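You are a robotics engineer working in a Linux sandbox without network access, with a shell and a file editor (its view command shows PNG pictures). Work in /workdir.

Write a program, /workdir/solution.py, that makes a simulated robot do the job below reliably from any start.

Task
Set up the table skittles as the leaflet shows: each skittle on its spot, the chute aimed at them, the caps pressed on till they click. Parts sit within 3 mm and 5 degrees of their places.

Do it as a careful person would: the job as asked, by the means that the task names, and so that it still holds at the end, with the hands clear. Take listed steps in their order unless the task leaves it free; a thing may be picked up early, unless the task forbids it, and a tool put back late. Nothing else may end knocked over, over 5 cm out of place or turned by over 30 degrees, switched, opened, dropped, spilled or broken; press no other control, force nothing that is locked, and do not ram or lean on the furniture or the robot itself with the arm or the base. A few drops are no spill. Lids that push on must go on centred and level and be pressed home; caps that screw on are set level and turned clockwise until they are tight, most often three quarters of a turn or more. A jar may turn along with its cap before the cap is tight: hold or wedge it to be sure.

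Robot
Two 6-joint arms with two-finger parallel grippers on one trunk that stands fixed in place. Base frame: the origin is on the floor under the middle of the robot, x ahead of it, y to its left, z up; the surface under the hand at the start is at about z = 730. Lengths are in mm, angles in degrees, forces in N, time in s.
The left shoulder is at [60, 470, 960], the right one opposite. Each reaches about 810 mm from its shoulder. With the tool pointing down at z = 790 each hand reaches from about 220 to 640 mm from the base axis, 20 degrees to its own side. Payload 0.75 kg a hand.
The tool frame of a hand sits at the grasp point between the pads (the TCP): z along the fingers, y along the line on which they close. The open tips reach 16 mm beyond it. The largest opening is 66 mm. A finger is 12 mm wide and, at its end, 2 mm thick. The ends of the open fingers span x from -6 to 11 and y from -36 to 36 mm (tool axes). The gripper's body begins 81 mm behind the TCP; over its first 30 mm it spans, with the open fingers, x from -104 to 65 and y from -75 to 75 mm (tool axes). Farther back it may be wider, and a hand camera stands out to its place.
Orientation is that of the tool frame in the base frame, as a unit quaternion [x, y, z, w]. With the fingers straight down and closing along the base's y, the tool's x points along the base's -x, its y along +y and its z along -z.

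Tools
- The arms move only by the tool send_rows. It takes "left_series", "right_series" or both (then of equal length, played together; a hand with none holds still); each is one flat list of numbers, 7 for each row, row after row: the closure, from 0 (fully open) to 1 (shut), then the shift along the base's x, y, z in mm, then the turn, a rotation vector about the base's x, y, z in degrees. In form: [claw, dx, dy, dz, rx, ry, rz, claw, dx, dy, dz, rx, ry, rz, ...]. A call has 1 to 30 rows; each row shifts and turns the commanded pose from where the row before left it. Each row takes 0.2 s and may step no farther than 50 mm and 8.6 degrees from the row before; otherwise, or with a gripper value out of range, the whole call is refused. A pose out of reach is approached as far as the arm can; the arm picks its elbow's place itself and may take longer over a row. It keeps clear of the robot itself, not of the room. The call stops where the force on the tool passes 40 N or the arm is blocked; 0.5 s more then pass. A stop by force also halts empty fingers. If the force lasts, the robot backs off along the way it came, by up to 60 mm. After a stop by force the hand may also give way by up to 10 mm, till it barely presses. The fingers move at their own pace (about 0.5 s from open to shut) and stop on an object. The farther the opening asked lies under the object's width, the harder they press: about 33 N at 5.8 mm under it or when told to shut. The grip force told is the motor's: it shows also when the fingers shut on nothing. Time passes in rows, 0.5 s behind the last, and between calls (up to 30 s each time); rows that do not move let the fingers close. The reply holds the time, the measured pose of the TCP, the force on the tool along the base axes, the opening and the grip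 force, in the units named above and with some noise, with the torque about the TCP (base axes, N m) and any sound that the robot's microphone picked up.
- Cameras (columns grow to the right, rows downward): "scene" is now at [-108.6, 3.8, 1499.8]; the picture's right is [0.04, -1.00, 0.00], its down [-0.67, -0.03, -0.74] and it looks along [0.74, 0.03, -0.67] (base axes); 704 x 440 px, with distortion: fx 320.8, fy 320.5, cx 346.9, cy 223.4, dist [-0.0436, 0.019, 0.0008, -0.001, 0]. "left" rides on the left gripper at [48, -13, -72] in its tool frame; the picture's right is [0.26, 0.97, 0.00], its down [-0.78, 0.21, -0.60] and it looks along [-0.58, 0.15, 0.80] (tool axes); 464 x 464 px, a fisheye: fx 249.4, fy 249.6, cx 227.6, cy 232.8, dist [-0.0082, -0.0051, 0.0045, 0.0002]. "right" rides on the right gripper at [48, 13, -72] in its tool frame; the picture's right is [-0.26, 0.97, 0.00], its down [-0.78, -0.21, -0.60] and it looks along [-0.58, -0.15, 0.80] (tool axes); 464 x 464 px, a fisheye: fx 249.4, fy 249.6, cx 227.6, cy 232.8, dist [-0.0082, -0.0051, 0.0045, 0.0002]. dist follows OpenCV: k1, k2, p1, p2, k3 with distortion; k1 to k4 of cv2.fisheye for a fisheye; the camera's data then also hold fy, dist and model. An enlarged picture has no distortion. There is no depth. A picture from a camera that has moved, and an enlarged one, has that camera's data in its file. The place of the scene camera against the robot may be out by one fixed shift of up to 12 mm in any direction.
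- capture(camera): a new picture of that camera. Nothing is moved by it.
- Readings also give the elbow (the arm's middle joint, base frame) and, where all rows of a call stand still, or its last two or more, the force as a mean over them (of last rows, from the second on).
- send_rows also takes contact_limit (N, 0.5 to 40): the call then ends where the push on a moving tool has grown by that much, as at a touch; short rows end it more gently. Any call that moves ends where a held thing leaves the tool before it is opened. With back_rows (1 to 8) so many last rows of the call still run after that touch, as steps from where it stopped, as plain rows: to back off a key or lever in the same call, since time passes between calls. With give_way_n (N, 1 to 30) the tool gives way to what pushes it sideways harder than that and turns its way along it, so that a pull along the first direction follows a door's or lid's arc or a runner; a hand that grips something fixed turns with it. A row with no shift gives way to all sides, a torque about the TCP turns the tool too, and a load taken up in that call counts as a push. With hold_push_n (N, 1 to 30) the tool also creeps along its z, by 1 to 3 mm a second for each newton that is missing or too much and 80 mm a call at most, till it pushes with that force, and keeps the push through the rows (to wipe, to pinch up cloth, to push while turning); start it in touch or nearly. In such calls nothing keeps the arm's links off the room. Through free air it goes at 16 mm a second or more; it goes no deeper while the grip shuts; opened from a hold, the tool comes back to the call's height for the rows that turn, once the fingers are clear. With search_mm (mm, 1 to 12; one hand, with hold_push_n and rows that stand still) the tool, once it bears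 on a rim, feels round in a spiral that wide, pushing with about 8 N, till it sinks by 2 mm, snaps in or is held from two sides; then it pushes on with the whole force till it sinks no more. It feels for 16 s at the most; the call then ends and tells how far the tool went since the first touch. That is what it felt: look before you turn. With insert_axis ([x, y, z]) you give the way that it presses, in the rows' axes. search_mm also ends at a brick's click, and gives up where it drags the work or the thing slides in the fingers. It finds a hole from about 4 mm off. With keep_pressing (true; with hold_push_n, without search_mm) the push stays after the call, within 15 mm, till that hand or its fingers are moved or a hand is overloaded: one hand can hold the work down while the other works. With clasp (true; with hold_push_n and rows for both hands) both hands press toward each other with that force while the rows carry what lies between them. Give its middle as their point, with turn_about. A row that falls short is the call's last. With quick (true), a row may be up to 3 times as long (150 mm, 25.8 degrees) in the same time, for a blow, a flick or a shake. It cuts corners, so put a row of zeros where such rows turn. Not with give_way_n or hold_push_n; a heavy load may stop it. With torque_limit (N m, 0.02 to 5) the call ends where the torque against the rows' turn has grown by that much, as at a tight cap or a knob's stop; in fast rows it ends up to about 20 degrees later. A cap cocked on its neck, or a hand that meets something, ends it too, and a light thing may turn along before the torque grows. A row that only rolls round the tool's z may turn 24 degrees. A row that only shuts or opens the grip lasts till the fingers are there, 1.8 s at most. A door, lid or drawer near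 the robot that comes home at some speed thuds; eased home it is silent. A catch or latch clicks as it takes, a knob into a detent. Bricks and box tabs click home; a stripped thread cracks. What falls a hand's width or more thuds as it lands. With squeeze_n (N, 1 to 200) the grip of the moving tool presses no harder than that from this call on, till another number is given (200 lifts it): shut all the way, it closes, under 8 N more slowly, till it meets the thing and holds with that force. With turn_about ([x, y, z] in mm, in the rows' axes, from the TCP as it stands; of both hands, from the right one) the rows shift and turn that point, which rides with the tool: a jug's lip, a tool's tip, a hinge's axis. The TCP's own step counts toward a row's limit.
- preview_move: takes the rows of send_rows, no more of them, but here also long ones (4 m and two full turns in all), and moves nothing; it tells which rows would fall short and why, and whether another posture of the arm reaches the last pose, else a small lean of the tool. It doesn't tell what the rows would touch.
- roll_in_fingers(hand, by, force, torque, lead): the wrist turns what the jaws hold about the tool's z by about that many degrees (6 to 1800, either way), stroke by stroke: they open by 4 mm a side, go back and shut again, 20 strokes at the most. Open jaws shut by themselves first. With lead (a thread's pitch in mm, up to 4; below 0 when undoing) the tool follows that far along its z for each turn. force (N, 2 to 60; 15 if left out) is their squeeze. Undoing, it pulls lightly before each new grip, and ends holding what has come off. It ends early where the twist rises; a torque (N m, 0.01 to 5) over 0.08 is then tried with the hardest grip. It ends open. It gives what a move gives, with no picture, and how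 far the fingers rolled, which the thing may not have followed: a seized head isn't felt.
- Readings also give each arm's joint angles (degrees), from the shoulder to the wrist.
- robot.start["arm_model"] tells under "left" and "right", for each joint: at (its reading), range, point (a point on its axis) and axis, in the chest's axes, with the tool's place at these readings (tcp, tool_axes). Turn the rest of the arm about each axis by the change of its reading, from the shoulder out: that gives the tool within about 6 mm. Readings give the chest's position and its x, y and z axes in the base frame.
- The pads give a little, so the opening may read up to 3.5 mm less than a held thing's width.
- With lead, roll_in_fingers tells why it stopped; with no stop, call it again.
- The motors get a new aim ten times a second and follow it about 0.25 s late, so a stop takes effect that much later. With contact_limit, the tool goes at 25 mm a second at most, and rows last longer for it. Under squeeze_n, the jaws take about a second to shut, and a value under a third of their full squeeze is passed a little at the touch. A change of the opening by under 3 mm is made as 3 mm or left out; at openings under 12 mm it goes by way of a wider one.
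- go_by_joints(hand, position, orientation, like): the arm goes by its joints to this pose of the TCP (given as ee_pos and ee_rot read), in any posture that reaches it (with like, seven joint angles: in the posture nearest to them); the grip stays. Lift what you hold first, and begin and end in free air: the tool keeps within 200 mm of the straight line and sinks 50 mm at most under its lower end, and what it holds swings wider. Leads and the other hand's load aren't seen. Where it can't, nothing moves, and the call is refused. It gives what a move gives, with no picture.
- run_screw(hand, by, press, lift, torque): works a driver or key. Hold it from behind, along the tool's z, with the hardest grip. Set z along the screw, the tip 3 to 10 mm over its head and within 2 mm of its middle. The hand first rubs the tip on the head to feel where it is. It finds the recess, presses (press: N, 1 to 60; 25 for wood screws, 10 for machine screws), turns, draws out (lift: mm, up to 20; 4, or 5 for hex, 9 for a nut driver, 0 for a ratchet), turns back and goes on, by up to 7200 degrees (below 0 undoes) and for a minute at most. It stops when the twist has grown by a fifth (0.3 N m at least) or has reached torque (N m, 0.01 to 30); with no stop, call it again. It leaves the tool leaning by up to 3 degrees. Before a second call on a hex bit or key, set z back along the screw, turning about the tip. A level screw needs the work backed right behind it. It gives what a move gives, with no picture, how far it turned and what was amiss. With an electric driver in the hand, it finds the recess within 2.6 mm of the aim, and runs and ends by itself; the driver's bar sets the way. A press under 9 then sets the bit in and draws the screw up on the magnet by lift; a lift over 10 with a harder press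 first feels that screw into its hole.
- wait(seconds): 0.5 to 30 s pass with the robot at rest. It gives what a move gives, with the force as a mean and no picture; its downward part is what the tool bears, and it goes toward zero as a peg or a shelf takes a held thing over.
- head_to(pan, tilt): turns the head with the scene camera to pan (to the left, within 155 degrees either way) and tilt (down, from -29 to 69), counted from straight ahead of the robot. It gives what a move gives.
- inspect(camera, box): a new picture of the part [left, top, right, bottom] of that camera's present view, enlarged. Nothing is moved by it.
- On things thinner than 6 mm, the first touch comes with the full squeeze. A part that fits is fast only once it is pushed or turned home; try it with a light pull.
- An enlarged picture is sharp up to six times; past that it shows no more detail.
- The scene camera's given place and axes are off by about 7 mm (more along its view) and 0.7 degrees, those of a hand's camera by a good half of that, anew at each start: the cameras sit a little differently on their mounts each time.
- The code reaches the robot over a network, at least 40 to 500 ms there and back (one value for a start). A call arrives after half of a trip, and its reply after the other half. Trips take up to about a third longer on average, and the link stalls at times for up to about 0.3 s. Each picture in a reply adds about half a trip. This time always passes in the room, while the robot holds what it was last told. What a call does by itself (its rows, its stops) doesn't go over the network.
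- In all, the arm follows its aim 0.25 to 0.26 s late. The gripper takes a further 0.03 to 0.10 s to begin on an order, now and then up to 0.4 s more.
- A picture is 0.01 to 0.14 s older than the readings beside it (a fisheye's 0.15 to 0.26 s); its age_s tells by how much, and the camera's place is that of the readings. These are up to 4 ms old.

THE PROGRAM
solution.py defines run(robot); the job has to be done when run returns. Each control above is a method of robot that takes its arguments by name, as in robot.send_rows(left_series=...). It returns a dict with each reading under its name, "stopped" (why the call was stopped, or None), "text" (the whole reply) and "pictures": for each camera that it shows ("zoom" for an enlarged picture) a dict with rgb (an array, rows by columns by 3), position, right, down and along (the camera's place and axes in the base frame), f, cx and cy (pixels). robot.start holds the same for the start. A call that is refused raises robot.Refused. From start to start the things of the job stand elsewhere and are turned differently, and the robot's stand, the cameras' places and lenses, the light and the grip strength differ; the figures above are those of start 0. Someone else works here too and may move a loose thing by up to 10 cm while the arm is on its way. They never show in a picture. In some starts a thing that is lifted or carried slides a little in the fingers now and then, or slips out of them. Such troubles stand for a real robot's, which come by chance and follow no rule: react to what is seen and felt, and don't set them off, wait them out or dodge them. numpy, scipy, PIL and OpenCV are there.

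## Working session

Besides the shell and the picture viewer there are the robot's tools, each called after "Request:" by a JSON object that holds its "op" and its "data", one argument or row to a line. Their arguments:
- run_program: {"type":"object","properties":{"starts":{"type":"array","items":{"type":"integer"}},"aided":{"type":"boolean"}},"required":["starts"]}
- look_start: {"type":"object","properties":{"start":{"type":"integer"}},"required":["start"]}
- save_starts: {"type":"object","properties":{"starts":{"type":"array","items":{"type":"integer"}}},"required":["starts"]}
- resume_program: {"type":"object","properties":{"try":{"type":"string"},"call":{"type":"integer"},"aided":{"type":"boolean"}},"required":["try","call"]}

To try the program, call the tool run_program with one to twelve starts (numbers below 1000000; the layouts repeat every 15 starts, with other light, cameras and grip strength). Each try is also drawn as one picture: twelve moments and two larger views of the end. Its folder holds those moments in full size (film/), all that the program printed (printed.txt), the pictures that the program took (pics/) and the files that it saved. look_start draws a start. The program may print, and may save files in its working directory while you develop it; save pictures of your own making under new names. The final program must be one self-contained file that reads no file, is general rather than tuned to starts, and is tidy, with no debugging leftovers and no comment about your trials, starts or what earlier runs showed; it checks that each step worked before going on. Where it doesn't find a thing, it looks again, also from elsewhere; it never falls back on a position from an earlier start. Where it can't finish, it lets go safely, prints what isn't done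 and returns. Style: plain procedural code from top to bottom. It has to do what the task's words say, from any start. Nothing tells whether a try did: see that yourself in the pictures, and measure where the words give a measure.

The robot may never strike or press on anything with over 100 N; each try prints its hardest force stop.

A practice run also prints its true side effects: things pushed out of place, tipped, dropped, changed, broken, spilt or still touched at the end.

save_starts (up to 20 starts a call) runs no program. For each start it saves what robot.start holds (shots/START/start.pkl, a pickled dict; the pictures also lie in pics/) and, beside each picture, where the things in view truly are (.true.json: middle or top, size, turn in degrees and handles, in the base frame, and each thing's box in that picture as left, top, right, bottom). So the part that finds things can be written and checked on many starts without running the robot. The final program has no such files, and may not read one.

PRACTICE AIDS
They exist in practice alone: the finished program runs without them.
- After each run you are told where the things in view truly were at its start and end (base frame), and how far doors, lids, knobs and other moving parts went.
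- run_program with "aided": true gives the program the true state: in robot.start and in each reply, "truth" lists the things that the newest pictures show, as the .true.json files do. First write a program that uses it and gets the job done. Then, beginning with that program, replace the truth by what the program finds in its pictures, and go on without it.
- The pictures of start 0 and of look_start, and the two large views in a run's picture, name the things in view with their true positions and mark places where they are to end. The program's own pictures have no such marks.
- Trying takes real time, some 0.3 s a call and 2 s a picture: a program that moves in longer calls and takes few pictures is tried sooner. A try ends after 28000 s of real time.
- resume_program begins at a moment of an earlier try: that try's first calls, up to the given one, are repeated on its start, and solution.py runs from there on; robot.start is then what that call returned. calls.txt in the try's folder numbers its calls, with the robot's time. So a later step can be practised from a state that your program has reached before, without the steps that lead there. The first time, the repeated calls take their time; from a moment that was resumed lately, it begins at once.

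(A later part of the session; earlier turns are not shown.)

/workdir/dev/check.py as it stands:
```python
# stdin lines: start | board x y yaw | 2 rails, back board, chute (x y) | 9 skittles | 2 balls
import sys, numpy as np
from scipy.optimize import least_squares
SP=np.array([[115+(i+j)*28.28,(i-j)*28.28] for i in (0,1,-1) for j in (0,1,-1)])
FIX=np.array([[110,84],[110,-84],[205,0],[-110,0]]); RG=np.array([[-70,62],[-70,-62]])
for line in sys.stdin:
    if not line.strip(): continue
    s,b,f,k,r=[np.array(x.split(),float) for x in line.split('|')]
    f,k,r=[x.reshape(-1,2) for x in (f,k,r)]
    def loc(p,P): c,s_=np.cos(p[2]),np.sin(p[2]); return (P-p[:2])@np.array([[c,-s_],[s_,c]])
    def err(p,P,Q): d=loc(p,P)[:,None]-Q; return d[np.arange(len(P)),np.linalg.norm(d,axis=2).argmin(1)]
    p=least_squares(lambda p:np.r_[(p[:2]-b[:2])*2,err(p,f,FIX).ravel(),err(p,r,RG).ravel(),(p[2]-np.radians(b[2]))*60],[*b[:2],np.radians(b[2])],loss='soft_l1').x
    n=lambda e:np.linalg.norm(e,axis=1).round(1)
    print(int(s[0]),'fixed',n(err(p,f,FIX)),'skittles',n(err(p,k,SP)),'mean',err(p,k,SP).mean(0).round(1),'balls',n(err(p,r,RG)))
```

Request:
{"op": "run_program", "data": {
  "starts": [122,124,125,127,128,129,131,133]
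}}

```text
start 122: the program ran to its end; ended at 1819 s after 810 calls; force stops 0; side effects: none; picture: runs/026_start122/film.png
truly, at the start (base frame, mm): skittle board middle [430.0, -71.0, 759.0], turned 78.0 degrees; side rail middle [628.0, -46.0, 745.0], turned -72.0 degrees; side rail middle [771.0, -410.0, 745.0], turned -105.0 degrees; green back board middle [650.0, -314.0, 755.0], turned 83.0 degrees; red chute middle [679.0, 330.0, 762.0], turned -58.0 degrees; pale skittle middle [488.0, 191.0, 766.0], turned 98.0 degrees; pale skittle middle [545.0, 304.0, 766.0], turned -14.0 degrees; pale skittle middle [462.0, 422.0, 766.0], turned 17.0 degrees; pale skittle middle [659.0, 174.0, 766.0], turned -60.0 degrees; red skittle middle [593.0, 231.0, 766.0], turned -10.0 degrees; pale skittle middle [539.0, 254.0, 766.0], turned -164.0 degrees; pale skittle middle [403.0, 230.0, 766.0], turned -103.0 degrees; pale skittle middle [318.0, 253.0, 766.0], turned 33.0 degrees; pale skittle middle [456.0, 244.0, 766.0], turned -131.0 degrees; cream ball middle [542.0, -542.0, 744.0], turned 120.0 degrees; cream ball middle [490.0, -520.0, 744.0], turned 113.0 degrees
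truly, at the end (base frame, mm): skittle board middle [429.0, -71.0, 759.0], turned 78.0 degrees; side rail middle [369.0, 53.0, 763.0], turned -102.0 degrees; side rail middle [534.0, 20.0, 763.0], turned -102.0 degrees; green back board middle [470.0, 131.0, 773.0], turned 169.0 degrees; red chute middle [407.0, -179.0, 780.0], turned 79.0 degrees; pale skittle middle [508.0, 30.0, 784.0], turned -168.0 degrees; pale skittle middle [429.0, 75.0, 784.0], turned 154.0 degrees; pale skittle middle [395.0, 53.0, 784.0], turned -40.0 degrees; pale skittle middle [464.0, 98.0, 784.0], turned -87.0 degrees; red skittle middle [450.0, 41.0, 784.0], turned 68.0 degrees; pale skittle middle [485.0, 65.0, 784.0], turned -116.0 degrees; pale skittle middle [473.0, 9.0, 784.0], turned 66.0 degrees; pale skittle middle [417.0, 20.0, 784.0], turned -159.0 degrees; pale skittle middle [441.0, -13.0, 784.0], turned 37.0 degrees; cream ball middle [355.0, -127.0, 764.0], turned -120.0 degrees; cream ball middle [476.0, -152.0, 764.0], turned -168.0 degrees
the pale skittle does not sit in its place
the skittles are set up

start 124: the program ran to its end; ended at 2488 s after 1075 calls; force stops 0; side effects: none; picture: runs/026_start124/film.png
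truly, at the start (base frame, mm): skittle board middle [518.0, -70.0, 759.0], turned -90.0 degrees; side rail middle [648.0, 66.0, 745.0], turned -93.0 degrees; side rail middle [650.0, -231.0, 745.0], turned -95.0 degrees; green back board middle [485.0, -526.0, 755.0], turned -30.0 degrees; red chute middle [732.0, 378.0, 762.0], turned -132.0 degrees; pale skittle middle [501.0, 195.0, 766.0], turned -82.0 degrees; pale skittle middle [578.0, 284.0, 766.0], turned -88.0 degrees; pale skittle middle [390.0, 302.0, 766.0], turned 163.0 degrees; pale skittle middle [594.0, 201.0, 766.0], turned -85.0 degrees; red skittle middle [676.0, 256.0, 766.0], turned 44.0 degrees; pale skittle middle [591.0, 397.0, 766.0], turned 177.0 degrees; pale skittle middle [372.0, 136.0, 766.0], turned 178.0 degrees; pale skittle middle [378.0, 193.0, 766.0], turned 160.0 degrees; pale skittle middle [330.0, 261.0, 766.0], turned 126.0 degrees; cream ball middle [294.0, -181.0, 744.0], turned 113.0 degrees; cream ball middle [663.0, -438.0, 744.0], turned -84.0 degrees
truly, at the end (base frame, mm): skittle board middle [519.0, -70.0, 759.0], turned -90.0 degrees; side rail middle [603.0, -180.0, 763.0], turned -90.0 degrees; side rail middle [435.0, -181.0, 763.0], turned 90.0 degrees; green back board middle [520.0, -276.0, 773.0], turned -180.0 degrees; red chute middle [516.0, 41.0, 780.0], turned -90.0 degrees; pale skittle middle [547.0, -156.0, 784.0], turned 53.0 degrees; pale skittle middle [519.0, -241.0, 784.0], turned -102.0 degrees; pale skittle middle [490.0, -214.0, 784.0], turned 164.0 degrees; pale skittle middle [518.0, -129.0, 784.0], turned -54.0 degrees; red skittle middle [519.0, -184.0, 784.0], turned 104.0 degrees; pale skittle middle [462.0, -186.0, 784.0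], turned 28.0 degrees; pale skittle middle [576.0, -184.0, 784.0], turned -77.0 degrees; pale skittle middle [547.0, -214.0, 784.0], turned 86.0 degrees; pale skittle middle [490.0, -157.0, 784.0], turned -54.0 degrees; cream ball middle [580.0, 0.0, 764.0], turned -38.0 degrees; cream ball middle [456.0, -1.0, 764.0], turned -84.0 degrees
the pale skittle does not sit in its place
the pale skittle does not sit in its place
the pale skittle does not sit in its place
the red skittle does not sit in its place
the pale skittle does not sit in its place
the pale skittle does not sit in its place
the skittles are set up

start 125: the program ran to its end; ended at 2015 s after 856 calls; force stops 0; side effects: none; picture: runs/026_start125/film.png
truly, at the start (base frame, mm): skittle board middle [393.0, -99.0, 759.0], turned 90.0 degrees; side rail middle [542.0, 37.0, 745.0], turned -100.0 degrees; side rail middle [640.0, -76.0, 745.0], turned 88.0 degrees; green back board middle [702.0, -473.0, 755.0], turned -49.0 degrees; red chute middle [634.0, 299.0, 762.0], turned -86.0 degrees; pale skittle middle [638.0, 169.0, 766.0], turned -95.0 degrees; pale skittle middle [428.0, 245.0, 766.0], turned -114.0 degrees; pale skittle middle [480.0, 419.0, 766.0], turned -115.0 degrees; pale skittle middle [625.0, 98.0, 766.0], turned -123.0 degrees; red skittle middle [527.0, 259.0, 766.0], turned 17.0 degrees; pale skittle middle [495.0, 352.0, 766.0], turned 179.0 degrees; pale skittle middle [368.0, 163.0, 766.0], turned -2.0 degrees; pale skittle middle [298.0, 272.0, 766.0], turned 22.0 degrees; pale skittle middle [493.0, 212.0, 766.0], turned 89.0 degrees; cream ball middle [483.0, -401.0, 744.0], turned 163.0 degrees; cream ball middle [691.0, -340.0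, 744.0], turned -4.0 degrees
truly, at the end (base frame, mm): skittle board middle [392.0, -99.0, 759.0], turned 91.0 degrees; side rail middle [307.0, 10.0, 763.0], turned -89.0 degrees; side rail middle [475.0, 12.0, 763.0], turned 91.0 degrees; green back board middle [389.0, 106.0, 773.0], turned 1.0 degrees; red chute middle [394.0, -210.0, 780.0], turned 91.0 degrees; pale skittle middle [391.0, -40.0, 784.0], turned -95.0 degrees; pale skittle middle [361.0, -13.0, 784.0], turned -69.0 degrees; pale skittle middle [390.0, 73.0, 784.0], turned 110.0 degrees; pale skittle middle [420.0, -12.0, 784.0], turned -123.0 degrees; red skittle middle [390.0, 16.0, 784.0], turned 167.0 degrees; pale skittle middle [364.0, 44.0, 784.0], turned -92.0 degrees; pale skittle middle [448.0, 17.0, 784.0], turned 88.0 degrees; pale skittle middle [335.0, 16.0, 784.0], turned 172.0 degrees; pale skittle middle [419.0, 45.0, 784.0], turned 180.0 degrees; cream ball middle [455.0, -169.0, 764.0], turned 133.0 degrees; cream ball middle [331.0, -170.0, 764.0], turned 105.0 degrees
the pale skittle does not sit in its place
the pale skittle does not sit in its place
the pale skittle does not sit in its place
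the pale skittle does not sit in its place
the skittles are set up

start 127: the program ran to its end; ended at 2407 s after 900 calls; force stops 0; side effects: none; picture: runs/026_start127/film.png
truly, at the start (base frame, mm): skittle board middle [489.0, -78.0, 759.0], turned -87.0 degrees; side rail middle [631.0, 38.0, 745.0], turned -88.0 degrees; side rail middle [663.0, -206.0, 745.0], turned -93.0 degrees; green back board middle [687.0, -423.0, 755.0], turned 89.0 degrees; red chute middle [680.0, 277.0, 762.0], turned -145.0 degrees; pale skittle middle [503.0, 242.0, 766.0], turned 88.0 degrees; pale skittle middle [502.0, 312.0, 766.0], turned 158.0 degrees; pale skittle middle [440.0, 387.0, 766.0], turned 63.0 degrees; pale skittle middle [572.0, 197.0, 766.0], turned 166.0 degrees; red skittle middle [647.0, 185.0, 766.0], turned -98.0 degrees; pale skittle middle [566.0, 349.0, 766.0], turned -147.0 degrees; pale skittle middle [322.0, 89.0, 766.0], turned -119.0 degrees; pale skittle middle [298.0, 204.0, 766.0], turned -152.0 degrees; pale skittle middle [447.0, 204.0, 766.0], turned -3.0 degrees; cream ball middle [625.0, -365.0, 744.0], turned -81.0 degrees; cream ball middle [383.0, -392.0, 744.0], turned 3.0 degrees
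truly, at the end (base frame, mm): skittle board middle [489.0, -78.0, 759.0], turned -87.0 degrees; side rail middle [579.0, -183.0, 763.0], turned -87.0 degrees; side rail middle [412.0, -194.0, 763.0], turned -87.0 degrees; green back board middle [503.0, -282.0, 773.0], turned -176.0 degrees; red chute middle [482.0, 32.0, 780.0], turned -86.0 degrees; pale skittle middle [525.0, -220.0, 784.0], turned 137.0 degrees; pale skittle middle [500.0, -250.0, 784.0], turned 25.0 degrees; pale skittle middle [439.0, -196.0, 784.0], turned -113.0 degrees; pale skittle middle [523.0, -163.0, 784.0], turned 20.0 degrees; red skittle middle [496.0, -194.0, 784.0], turned -50.0 degrees; pale skittle middle [469.0, -223.0, 784.0], turned 35.0 degrees; pale skittle middle [552.0, -189.0, 784.0], turned -115.0 degrees; pale skittle middle [465.0, -167.0, 784.0], turned 106.0 degrees; pale skittle middle [494.0, -136.0, 784.0], turned 16.0 degrees; cream ball middle [547.0, -4.0, 764.0], turned -52.0 degrees; cream ball middle [423.0, -12.0, 764.0], turned 172.0 degrees
the pale skittle does not sit in its place
the pale skittle does not sit in its place
the pale skittle does not sit in its place
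the skittles are set up

start 128: the program ran to its end; ended at 2009 s after 875 calls; force stops 0; side effects: none; picture: runs/026_start128/film.png
truly, at the start (base frame, mm): skittle board middle [472.0, -101.0, 759.0], turned -89.0 degrees; side rail middle [654.0, 80.0, 745.0], turned -79.0 degrees; side rail middle [652.0, -148.0, 745.0], turned -90.0 degrees; green back board middle [715.0, -359.0, 755.0], turned -151.0 degrees; red chute middle [658.0, 365.0, 762.0], turned -140.0 degrees; pale skittle middle [393.0, 170.0, 766.0], turned -119.0 degrees; pale skittle middle [453.0, 269.0, 766.0], turned -32.0 degrees; pale skittle middle [357.0, 342.0, 766.0], turned -98.0 degrees; pale skittle middle [596.0, 234.0, 766.0], turned -88.0 degrees; red skittle middle [507.0, 247.0, 766.0], turned 146.0 degrees; pale skittle middle [477.0, 345.0, 766.0], turned 90.0 degrees; pale skittle middle [435.0, 177.0, 766.0], turned -178.0 degrees; pale skittle middle [380.0, 226.0, 766.0], turned 36.0 degrees; pale skittle middle [371.0, 390.0, 766.0], turned -50.0 degrees; cream ball middle [659.0, -485.0, 744.0], turned 136.0 degrees; cream ball middle [437.0, -433.0, 744.0], turned 171.0 degrees
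truly, at the end (base frame, mm): skittle board middle [472.0, -100.0, 759.0], turned -89.0 degrees; side rail middle [557.0, -210.0, 763.0], turned 91.0 degrees; side rail middle [389.0, -211.0, 763.0], turned -89.0 degrees; green back board middle [474.0, -306.0, 773.0], turned 1.0 degrees; red chute middle [469.0, 11.0, 780.0], turned -89.0 degrees; pale skittle middle [501.0, -187.0, 784.0], turned 106.0 degrees; pale skittle middle [444.0, -187.0, 784.0], turned 149.0 degrees; pale skittle middle [445.0, -244.0, 784.0], turned 38.0 degrees; pale skittle middle [501.0, -244.0, 784.0], turned 33.0 degrees; red skittle middle [472.0, -216.0, 784.0], turned -33.0 degrees; pale skittle middle [474.0, -272.0, 784.0], turned -44.0 degrees; pale skittle middle [530.0, -215.0, 784.0], turned 93.0 degrees; pale skittle middle [473.0, -159.0, 784.0], turned -8.0 degrees; pale skittle middle [416.0, -216.0, 784.0], turned 132.0 degrees; cream ball middle [409.0, -31.0, 764.0], turned 167.0 degrees; cream ball middle [533.0, -30.0, 764.0], turned -39.0 degrees
the pale skittle does not sit in its place
the skittles are set up

start 129: the program ran to its end; ended at 2138 s after 997 calls; force stops 0; side effects: none; picture: runs/026_start129/film.png
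truly, at the start (base frame, mm): skittle board middle [523.0, -71.0, 759.0], turned -88.0 degrees; side rail middle [661.0, 55.0, 745.0], turned -90.0 degrees; side rail middle [666.0, -227.0, 745.0], turned -86.0 degrees; green back board middle [279.0, -387.0, 755.0], turned -96.0 degrees; red chute middle [749.0, 365.0, 762.0], turned -36.0 degrees; pale skittle middle [436.0, 213.0, 766.0], turned -83.0 degrees; pale skittle middle [499.0, 213.0, 766.0], turned -179.0 degrees; pale skittle middle [516.0, 303.0, 766.0], turned -140.0 degrees; pale skittle middle [564.0, 221.0, 766.0], turned 9.0 degrees; red skittle middle [637.0, 213.0, 766.0], turned 23.0 degrees; pale skittle middle [606.0, 325.0, 766.0], turned -25.0 degrees; pale skittle middle [298.0, 94.0, 766.0], turned -90.0 degrees; pale skittle middle [321.0, 267.0, 766.0], turned -93.0 degrees; pale skittle middle [306.0, 186.0, 766.0], turned -74.0 degrees; cream ball middle [658.0, -373.0, 744.0], turned -89.0 degrees; cream ball middle [692.0, -428.0, 744.0], turned -120.0 degrees
truly, at the end (base frame, mm): skittle board middle [523.0, -71.0, 759.0], turned -88.0 degrees; side rail middle [612.0, -177.0, 763.0], turned 92.0 degrees; side rail middle [444.0, -185.0, 763.0], turned -88.0 degrees; green back board middle [531.0, -276.0, 773.0], turned -178.0 degrees; red chute middle [518.0, 40.0, 780.0], turned -88.0 degrees; pale skittle middle [555.0, -213.0, 784.0], turned 146.0 degrees; pale skittle middle [555.0, -156.0, 784.0], turned -27.0 degrees; pale skittle middle [531.0, -243.0, 784.0], turned 87.0 degrees; pale skittle middle [525.0, -128.0, 784.0], turned 71.0 degrees; red skittle middle [527.0, -187.0, 784.0], turned 69.0 degrees; pale skittle middle [471.0, -189.0, 784.0], turned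 52.0 degrees; pale skittle middle [584.0, -184.0, 784.0], turned 137.0 degrees; pale skittle middle [499.0, -216.0, 784.0], turned 88.0 degrees; pale skittle middle [500.0, -160.0, 784.0], turned 168.0 degrees; cream ball middle [583.0, 1.0, 764.0], turned 88.0 degrees; cream ball middle [459.0, -4.0, 764.0], turned -132.0 degrees
the pale skittle does not sit in its place
the pale skittle is not where it was seen
the pale skittle is not where it was seen
the pale skittle does not sit in its place
the skittles are set up

start 131: the program ran to its end; ended at 2233 s after 934 calls; force stops 0; side effects: none; picture: runs/026_start131/film.png
truly, at the start (base frame, mm): skittle board middle [523.0, -62.0, 759.0], turned -91.0 degrees; side rail middle [660.0, 55.0, 745.0], turned -90.0 degrees; side rail middle [660.0, -195.0, 745.0], turned -90.0 degrees; green back board middle [711.0, -374.0, 755.0], turned 178.0 degrees; red chute middle [723.0, 261.0, 762.0], turned -61.0 degrees; pale skittle middle [581.0, 227.0, 766.0], turned -105.0 degrees; pale skittle middle [500.0, 188.0, 766.0], turned -96.0 degrees; pale skittle middle [440.0, 380.0, 766.0], turned -114.0 degrees; pale skittle middle [529.0, 298.0, 766.0], turned -114.0 degrees; red skittle middle [632.0, 334.0, 766.0], turned -147.0 degrees; pale skittle middle [537.0, 372.0, 766.0], turned -71.0 degrees; pale skittle middle [363.0, 172.0, 766.0], turned 77.0 degrees; pale skittle middle [421.0, 256.0, 766.0], turned -37.0 degrees; pale skittle middle [433.0, 334.0, 766.0], turned 164.0 degrees; cream ball middle [333.0, -131.0, 744.0], turned 65.0 degrees; cream ball middle [726.0, -314.0, 744.0], turned -88.0 degrees
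truly, at the end (base frame, mm): skittle board middle [523.0, -63.0, 759.0], turned -91.0 degrees; side rail middle [606.0, -173.0, 763.0], turned 90.0 degrees; side rail middle [439.0, -172.0, 763.0], turned -91.0 degrees; green back board middle [521.0, -268.0, 773.0], turned 179.0 degrees; red chute middle [524.0, 48.0, 780.0], turned -91.0 degrees; pale skittle middle [524.0, -120.0, 784.0], turned -45.0 degrees; pale skittle middle [579.0, -178.0, 784.0], turned 69.0 degrees; pale skittle middle [465.0, -177.0, 784.0], turned 66.0 degrees; pale skittle middle [494.0, -150.0, 784.0], turned 66.0 degrees; red skittle middle [520.0, -178.0, 784.0], turned -102.0 degrees; pale skittle middle [493.0, -205.0, 784.0], turned 109.0 degrees; pale skittle middle [550.0, -151.0, 784.0], turned -43.0 degrees; pale skittle middle [551.0, -206.0, 784.0], turned -172.0 degrees; pale skittle middle [522.0, -235.0, 784.0], turned -31.0 degrees; cream ball middle [586.0, 7.0, 764.0], turned -137.0 degrees; cream ball middle [462.0, 8.0, 764.0], turned -103.0 degrees
the pale skittle does not sit in its place
the pale skittle does not sit in its place
the pale skittle does not sit in its place
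the skittles are set up

start 133: the program ran to its end; ended at 2050 s after 931 calls; force stops 0; side effects: none; picture: runs/026_start133/film.png
truly, at the start (base frame, mm): skittle board middle [516.0, -86.0, 759.0], turned -91.0 degrees; side rail middle [657.0, 75.0, 745.0], turned -90.0 degrees; side rail middle [665.0, -195.0, 745.0], turned -94.0 degrees; green back board middle [756.0, -376.0, 755.0], turned -157.0 degrees; red chute middle [706.0, 307.0, 762.0], turned 62.0 degrees; pale skittle middle [403.0, 215.0, 766.0], turned -7.0 degrees; pale skittle middle [482.0, 253.0, 766.0], turned -143.0 degrees; pale skittle middle [504.0, 341.0, 766.0], turned -115.0 degrees; pale skittle middle [575.0, 199.0, 766.0], turned -115.0 degrees; red skittle middle [557.0, 243.0, 766.0], turned 95.0 degrees; pale skittle middle [604.0, 245.0, 766.0], turned -100.0 degrees; pale skittle middle [369.0, 49.0, 766.0], turned -77.0 degrees; pale skittle middle [286.0, 225.0, 766.0], turned -156.0 degrees; pale skittle middle [411.0, 261.0, 766.0], turned -29.0 degrees; cream ball middle [503.0, -441.0, 744.0], turned -65.0 degrees; cream ball middle [328.0, -320.0, 744.0], turned -148.0 degrees
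truly, at the end (base frame, mm): skittle board middle [516.0, -86.0, 759.0], turned -91.0 degrees; side rail middle [597.0, -198.0, 763.0], turned 89.0 degrees; side rail middle [429.0, -194.0, 763.0], turned -91.0 degrees; green back board middle [511.0, -291.0, 773.0], turned 179.0 degrees; red chute middle [517.0, 25.0, 780.0], turned -91.0 degrees; pale skittle middle [514.0, -144.0, 784.0], turned -113.0 degrees; pale skittle middle [486.0, -172.0, 784.0], turned 39.0 degrees; pale skittle middle [457.0, -200.0, 784.0], turned 64.0 degrees; pale skittle middle [543.0, -173.0, 784.0], turned -71.0 degrees; red skittle middle [511.0, -200.0, 784.0], turned -115.0 degrees; pale skittle middle [540.0, -229.0, 784.0], turned -40.0 degrees; pale skittle middle [570.0, -202.0, 784.0], turned -18.0 degrees; pale skittle middle [485.0, -228.0, 784.0], turned 26.0 degrees; pale skittle middle [511.0, -257.0, 784.0], turned 0.0 degrees; cream ball middle [455.0, -15.0, 764.0], turned -81.0 degrees; cream ball middle [579.0, -17.0, 764.0], turned 22.0 degrees
the chute has slid in the fingers
the pale skittle does not sit in its place
the skittles are set up
```

```bash
cd /workdir && cat > dev/truth026.txt <<'E'
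122|429 -71 78|369 53 534 20 470 131 407 -179|508 30 429 75 395 53 464 98 450 41 485 65 473 9 417 20 441 -13|355 -127 476 -152
124|519 -70 -90|603 -180 435 -181 520 -276 516 41|547 -156 519 -241 490 -214 518 -129 519 -184 462 -186 576 -184 547 -214 490 -157|580 0 456 -1
125|392 -99 91|307 10 475 12 389 106 394 -210|391 -40 361 -13 390 73 420 -12 390 16 364 44 448 17 335 16 419 45|455 -169 331 -170
127|489 -78 -87|579 -183 412 -194 503 -282 482 32|525 -220 500 -250 439 -196 523 -163 496 -194 469 -223 552 -189 465 -167 494 -136|547 -4 423 -12
128|472 -100 -89|557 -210 389 -211 474 -306 469 11|501 -187 444 -187 445 -244 501 -244 472 -216 474 -272 530 -215 473 -159 416 -216|409 -31 533 -30
129|523 -71 -88|612 -177 444 -185 531 -276 518 40|555 -213 555 -156 531 -243 525 -128 527 -187 471 -189 584 -184 499 -216 500 -160|583 1 459 -4
131|523 -63 -91|606 -173 439 -172 521 -268 524 48|524 -120 579 -178 465 -177 494 -150 520 -178 493 -205 550 -151 551 -206 522 -235|586 7 462 8
133|516 -86 -91|597 -198 429 -194 511 -291 517 25|514 -144 486 -172 457 -200 543 -173 511 -200 540 -229 570 -202 485 -228 511 -257|455 -15 579 -17
E
python dev/check.py < dev/truth026.txt; for s in 122 124 125 127 128 129 131 133; do echo -n "$s snaps "; grep -c "heard: snap" runs/026_start$s/log.txt; done
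```

```text
122 fixed [0.6 0.5 1.1 0.3] skittles [0.6 1.1 1.7 1.  2.3 1.3 1.4 1.8 0.7] mean [0.1 0.9] balls [0.6 0.1]
124 fixed [0.5 0.3 0.8 2.1] skittles [0.9 1.1 1.3 1.  1.3 0.9 0.8 1.1 0.9] mean [-0.2 -0.7] balls [0.2 0.3]
125 fixed [0.4 0.3 0.4 0.9] skittles [0.8 1.7 0.6 0.7 0.6 2.1 0.9 1.3 0.7] mean [ 0.4 -0.3] balls [0.7 0.1]
127 fixed [1.  0.9 1.1 0.3] skittles [1.6 0.8 1.  0.3 1.3 1.  0.8 1.5 1.3] mean [ 0.3 -0.5] balls [0.5 0.2]
128 fixed [0.7 0.2 0.8 1.9] skittles [0.4 0.5 0.2 1.1 1.3 0.4 0.6 0.7 0.5] mean [ 0.3 -0.2] balls [0.1 0.5]
129 fixed [0.6 0.7 0.6 1.3] skittles [2.3 0.5 1.  1.5 1.4 0.8 0.5 1.9 1.9] mean [ 0.3 -0.5] balls [0.9 0.7]
131 fixed [0.5 0.8 0.4 0.7] skittles [1.8 0.4 0.6 0.8 2.1 0.9 1.5 0.9 0.8] mean [ 0.1 -0.1] balls [0.3 0.3]
133 fixed [0.4 0.3 0.2 1.3] skittles [0.5 0.6 0.5 1.  2.3 1.1 0.3 0.9 1. ] mean [-0.3 -0.1] balls [0.4 0.3]
122 snaps 4
124 snaps 4
125 snaps 4
127 snaps 4
128 snaps 4
129 snaps 4
131 snaps 4
133 snaps 4
```

View /workdir/runs/026_start129/film.png

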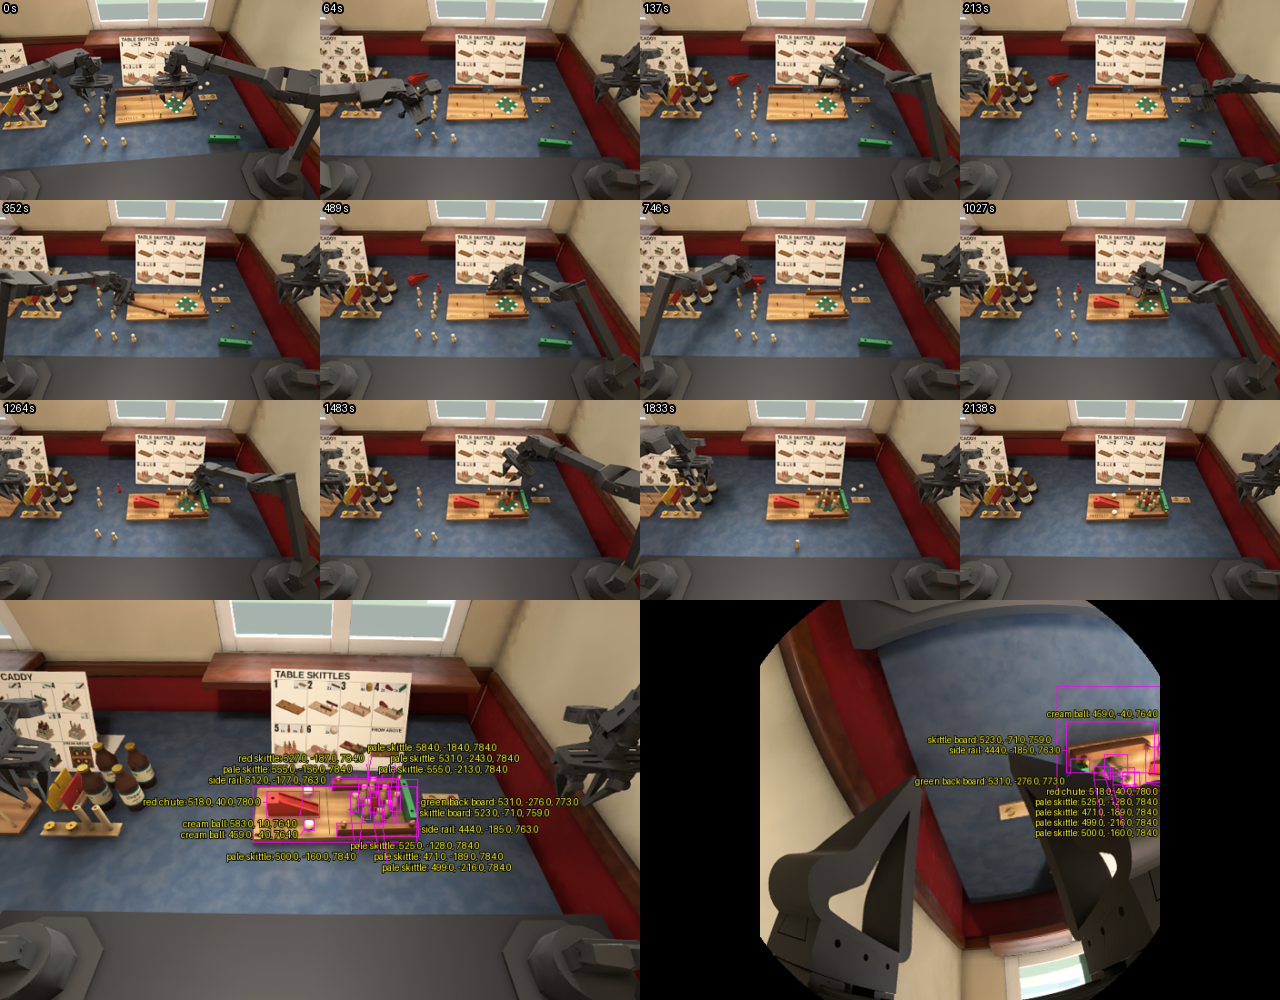

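```bash
cd /workdir && export OMP_NUM_THREADS=1 OPENBLAS_NUM_THREADS=1 && cat dev/sum.sh dev/show.sh; grep -n "not where\|has slid\|does not sit" runs/026_start129/log.txt runs/026_start133/log.txt runs/026_start124/log.txt| cut -c1-200; python dev/t67.py 026; cat dev/hooks.py
```

```text
#!/bin/sh
# short summary of a run's log
for d in runs/$1*; do echo "== $d"; grep -E "PICK|PLACED|PRINT|TEXT|POKE|LOOKAR" $d/log.txt | sed -E 's/ hold \[[^]]*\]//; s/ -> \[[^]]*\]//; s/ +/ /g; s/\.( |\])/\1/g; s/pale skittle/ps/' | cut -c1-${2:-130}; done
#!/bin/sh
awk -v a=$2 -v b=$3 '$1>=a && $1<=b' runs/$1/log.txt | sed -E 's/ +/ /g; s/pale skittle/ps/; s/^ //; s/\[ /[/g; s/ \]/]/g' | cut -c1-${4:-130}
runs/026_start129/log.txt:901: 459  1001 PRINT the pale skittle does not sit in its place
runs/026_start129/log.txt:1213: 694  1494 PRINT the pale skittle is not where it was seen
runs/026_start129/log.txt:1218: 704  1523 PRINT the pale skittle is not where it was seen
runs/026_start129/log.txt:1425: 872  1887 PRINT the pale skittle does not sit in its place
runs/026_start133/log.txt:703: 344   785 PRINT the chute has slid in the fingers
runs/026_start133/log.txt:1270: 733  1632 PRINT the pale skittle does not sit in its place
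runs/026_start124/log.txt:903: 432  1024 PRINT the pale skittle does not sit in its place
runs/026_start124/log.txt:1069: 561  1327 PRINT the pale skittle does not sit in its place
runs/026_start124/log.txt:1159: 629  1479 PRINT the pale skittle does not sit in its place
runs/026_start124/log.txt:1263: 711  1665 PRINT the red skittle does not sit in its place
runs/026_start124/log.txt:1476: 883  2056 PRINT the pale skittle does not sit in its place
runs/026_start124/log.txt:1569: 957  2230 PRINT the pale skittle does not sit in its place
replaced 026 [129.] 592 623
72 diff sd [0.4 0.6] mean [-0.8 -0.1] along view 0.27 0.76
[[122.  631.    0.    0.5   0.4  -1.1   2.    0.6   2.3   2.3   2. ]
 [124.  738.    0.    0.2  -0.1  -1.2  -0.3   0.2   1.3   1.4   1. ]
 [124.  787.    6.    0.9   0.1  -0.2  -0.8   0.9   0.9   1.4   1.3]
 [125.  509.    0.    1.5   0.    0.2   0.6   1.5   0.6   1.4   0.4]
 [125.  603.    2.    1.1  -0.4  -0.1   1.7   1.2   1.7   2.5   2.3]
 [127.  757.    1.    1.3   0.2   0.1  -0.9   1.3   1.    1.6   1.4]
 [129.  623.    3.    0.7  -1.7  -0.1  -2.3   1.8   2.3   1.    0.3]
 [129.  820.    1.    1.3  -0.5   0.6  -1.8   1.4   1.9   1.5   1.5]
 [131.  778.    1.    0.5   0.2  -0.7  -0.6   0.6   0.9   1.5   1.1]
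 [133.  637.    0.    0.5  -1.5  -0.9  -2.1   1.6   2.3   1.5   1. ]]


import os, pickle, time
np.set_printoptions(suppress=True, linewidth=200, precision=1)
DBG = dict(bad=0, n=0, t=0, view=None, items=[], log=open('log.txt', 'w'), state=[], tag='')
def log(*a): print('%4d %5.0f' % (DBG['n'], DBG['t']), *a, file=DBG['log'], flush=True)
def shape_name(s):
    return next((k for k, a in KINDS.items() if a['shape'] is s), 'board' if s is BOARD else 'other')
def flush_view():
    if DBG['view'] is not None and DBG['items']:
        v = DBG['view']; DBG['state'].append((DBG['vn'], v['T'], DBG['items']))
    DBG['view'] = None; DBG['items'] = []
class Spy:
    def __init__(s, robot): s.robot = robot; s.start = robot.start; s.Refused = robot.Refused
    def __getattr__(s, name):
        def call(**kw):
            if DBG['bad'] > 20: raise SystemExit('too many troubles')
            r = getattr(s.robot, name)(**kw); DBG['n'] += 1; DBG['t'] = r.get('time_s', DBG['t']); DBG['reply'] = r
            if r.get('truth'): DBG['truth'] = r['truth']
            extra = [l for l in r['text'].split('\n') if not l.startswith(('time_s', 'left_', 'right_', 'chest', 'head', 'left joints', 'right joints', 'stops so far'))]
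            if name == 'send_rows' and (extra or r['stopped']): log('   TEXT', extra, r['stopped'])
            return r
        return call
def wrap(name, before=None, after=None):
    f = globals()[name]
    def g(*a, **k):
        if before: before(*a, **k)
        r = f(*a, **k)
        if after: after(r, *a, **k)
        return r
    globals()[name] = g
def _look(r, robot, arm): flush_view(); DBG['view'] = r[0]; DBG['vn'] = DBG['n']; DBG['items'] = [('fingers', arm['opening'], inv(r[0]['T']) @ r[1][1])]
wrap('look', after=_look)
def _scene(r, robot, world): flush_view()
wrap('scene_view', after=_scene)
def _track(r, view, shape, T0, prior, others, reach):
    if DBG['view'] is not None and not DBG.get('mute'):
        d = put(r['T'], shape['middle']) - put(T0, shape['middle']); R = view['T'][:3, :3]
        a = R @ r['T'][:3, :3] @ untwist(inv(T0) @ r['T'])[3:] / DEG
        DBG['items'].append((shape_name(shape), T0, r['T']))
        log('   fit', shape_name(shape), 'share %.2f sight %.2f n %.0f' % (r['share'], r['sight'], r['count']), R @ d, a)
wrap('track', after=_track)
wrap('search_missing', lambda *a: DBG.update(mute=True), lambda *a: DBG.update(mute=False))
def _lower(r, robot, arm, T, height, *a, **k):
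    A = tool_pose(arm, arm['q'])
    log('   lower %.0f' % height, 'miss', A[:3, 3] - T[:3, 3], 'rot %.1f' % (norm(untwist(inv(A) @ T)[3:]) / DEG), 'F', arm['force'])
wrap('lower', after=_lower)
wrap('set_fingers', after=lambda r, robot, arm, o: log('   fingers', o, arm['opening'], 'F', arm['force']))
def _pick(robot, world, part, leg):
    T = leg['start']; DBG['hold'] = leg['hold']
    log('PICK', part['kind'], leg['arm']['hand'], middle_of(part), 'hold', leg['hold'][:3, 3], 'tilt %.0f tip %.0f' % (np.arccos(-T[2, 2]) / DEG, np.arcsin(T[2, 1]) / DEG), 'q', (joints_for(leg['arm'], T) / DEG).round(), '->', leg['to'][:3, 3], leg['arrives'])
wrap('pick', _pick)
def _load(r, view, fingers, arm):
    P = frame((PAD, 0, 8)); d = untwist(inv(P) @ arm['load']['held'] @ DBG['hold'] @ P); log('   in hand', d[:3], d[3:] / DEG, 'open', arm['opening'])
wrap('see_load', after=_load)
def _placed(r, robot, arm, world, part, to, slot, space):
    log('PLACED', part['kind'], (inv(world['board']) @ part['T'])[:3, 3] - slot['T'][:3, 3], 'yaw %.1f' % (untwist(inv(to) @ part['T'])[5] / DEG))
wrap('put_in', lambda robot, arm, world, part, to, *a: log('PUT q', (joints_for(arm, to @ inv(arm['load']['held'])) / DEG).round()), _placed)
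wrap('set_down', lambda *a: log('SET'))
wrap('release', lambda robot, arm, to: log('   release', np.array(astray(arm['load']['kind'], load_pose(arm), to)), 'F', arm['force']))
def _bear(r, robot, arm, T, push):
    A = tool_pose(arm, arm['q']); log('   bear', push, 'miss', A[:3, 3] - T[:3, 3], 'at', arm['load'] and load_pose(arm)[:3, 3] - DBG['aim'][:3, 3], 'F', arm['force'])
DBG['aim'] = np.eye(4)
wrap('bear', after=_bear)
wrap('thread', lambda robot, arm, world, part, to, aim, entry: DBG.update(aim=aim))
wrap('press_home', lambda robot, arm, T: (DBG.update(aim=T), log('POKE')))
wrap('see_place', after=lambda r, robot, arm, *a: log('   seen', (load_pose(arm) - r)[:3, 3]))
wrap('sink', after=lambda r, robot, arm, to, h: log('   sink', np.array(load_astray(arm, to))))
wrap('see_fingers', lambda *a: DBG.update(mute=True), lambda *a: DBG.update(mute=False))
wrap('low_route', after=lambda r, arm, *a: log('   route', r and (len(r[0]), round(r[1]), np.percentile((tool_pose(arm, np.array(r[0])) @ arm['load']['held'])[:, 2, 3] - TABLE, [0, 25, 50, 75, 100]))))
wrap('look_around', lambda *a: log('LOOKAROUND'))
def _fit_arm(r, arm, sightings, board):
    e = np.array([untwist(inv(frame(tool_pose(arm, q)[:3, 3])) @ tool_pose(arm, q) @ arm['mount'] @ s @ inv(board) @ frame(tool_pose(arm, q)[:3, 3])) for q, s, w in sightings])
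    DBG.setdefault('cal', {})[arm['hand']] = (sightings, board, {k: v for k, v in arm.items()})
    if len(sightings) in (6, 10): log('CAL', arm['hand'], arm['offsets'] / DEG, 'base', put(arm['base'], board[:3, 3]) - board[:3, 3], untwist(arm['base'])[3:] / DEG, 'tool', arm['tool'][:3, 3], 'res', norm(e[:, :3]), (norm(e[:, 3:]) / DEG).round(2).max())
wrap('fit_arm', after=_fit_arm)
def _survey(r, robot, world):
    log('SURVEY', world['board'][:2, 3], '%.1f' % (heading(world['board']) / DEG), 'missing', [k for k in KINDS if missing(world, k)], 'fallen', [p['kind'] for p in world['parts'] if lean(p['T']) > 0.3 and p['kind'] != 'ball'], 'filled', sum(bool(p['slot']) for p in world['parts']))
    DBG['state'].append((DBG['n'], 'world', pickle.dumps({**world, 'clutter': None, 'top': None})))
wrap('survey', after=_survey)
_print = print
def print(*a, **k):
    if 'file' not in k: log('PRINT', *a); DBG['bad'] += 1
    _print(*a, **k)
_run = run
def run(robot):
    try: _run(Spy(robot))
    finally:
        flush_view(); pickle.dump((DBG['state'], DBG.get('cal')), open('state.pkl', 'wb'))
```

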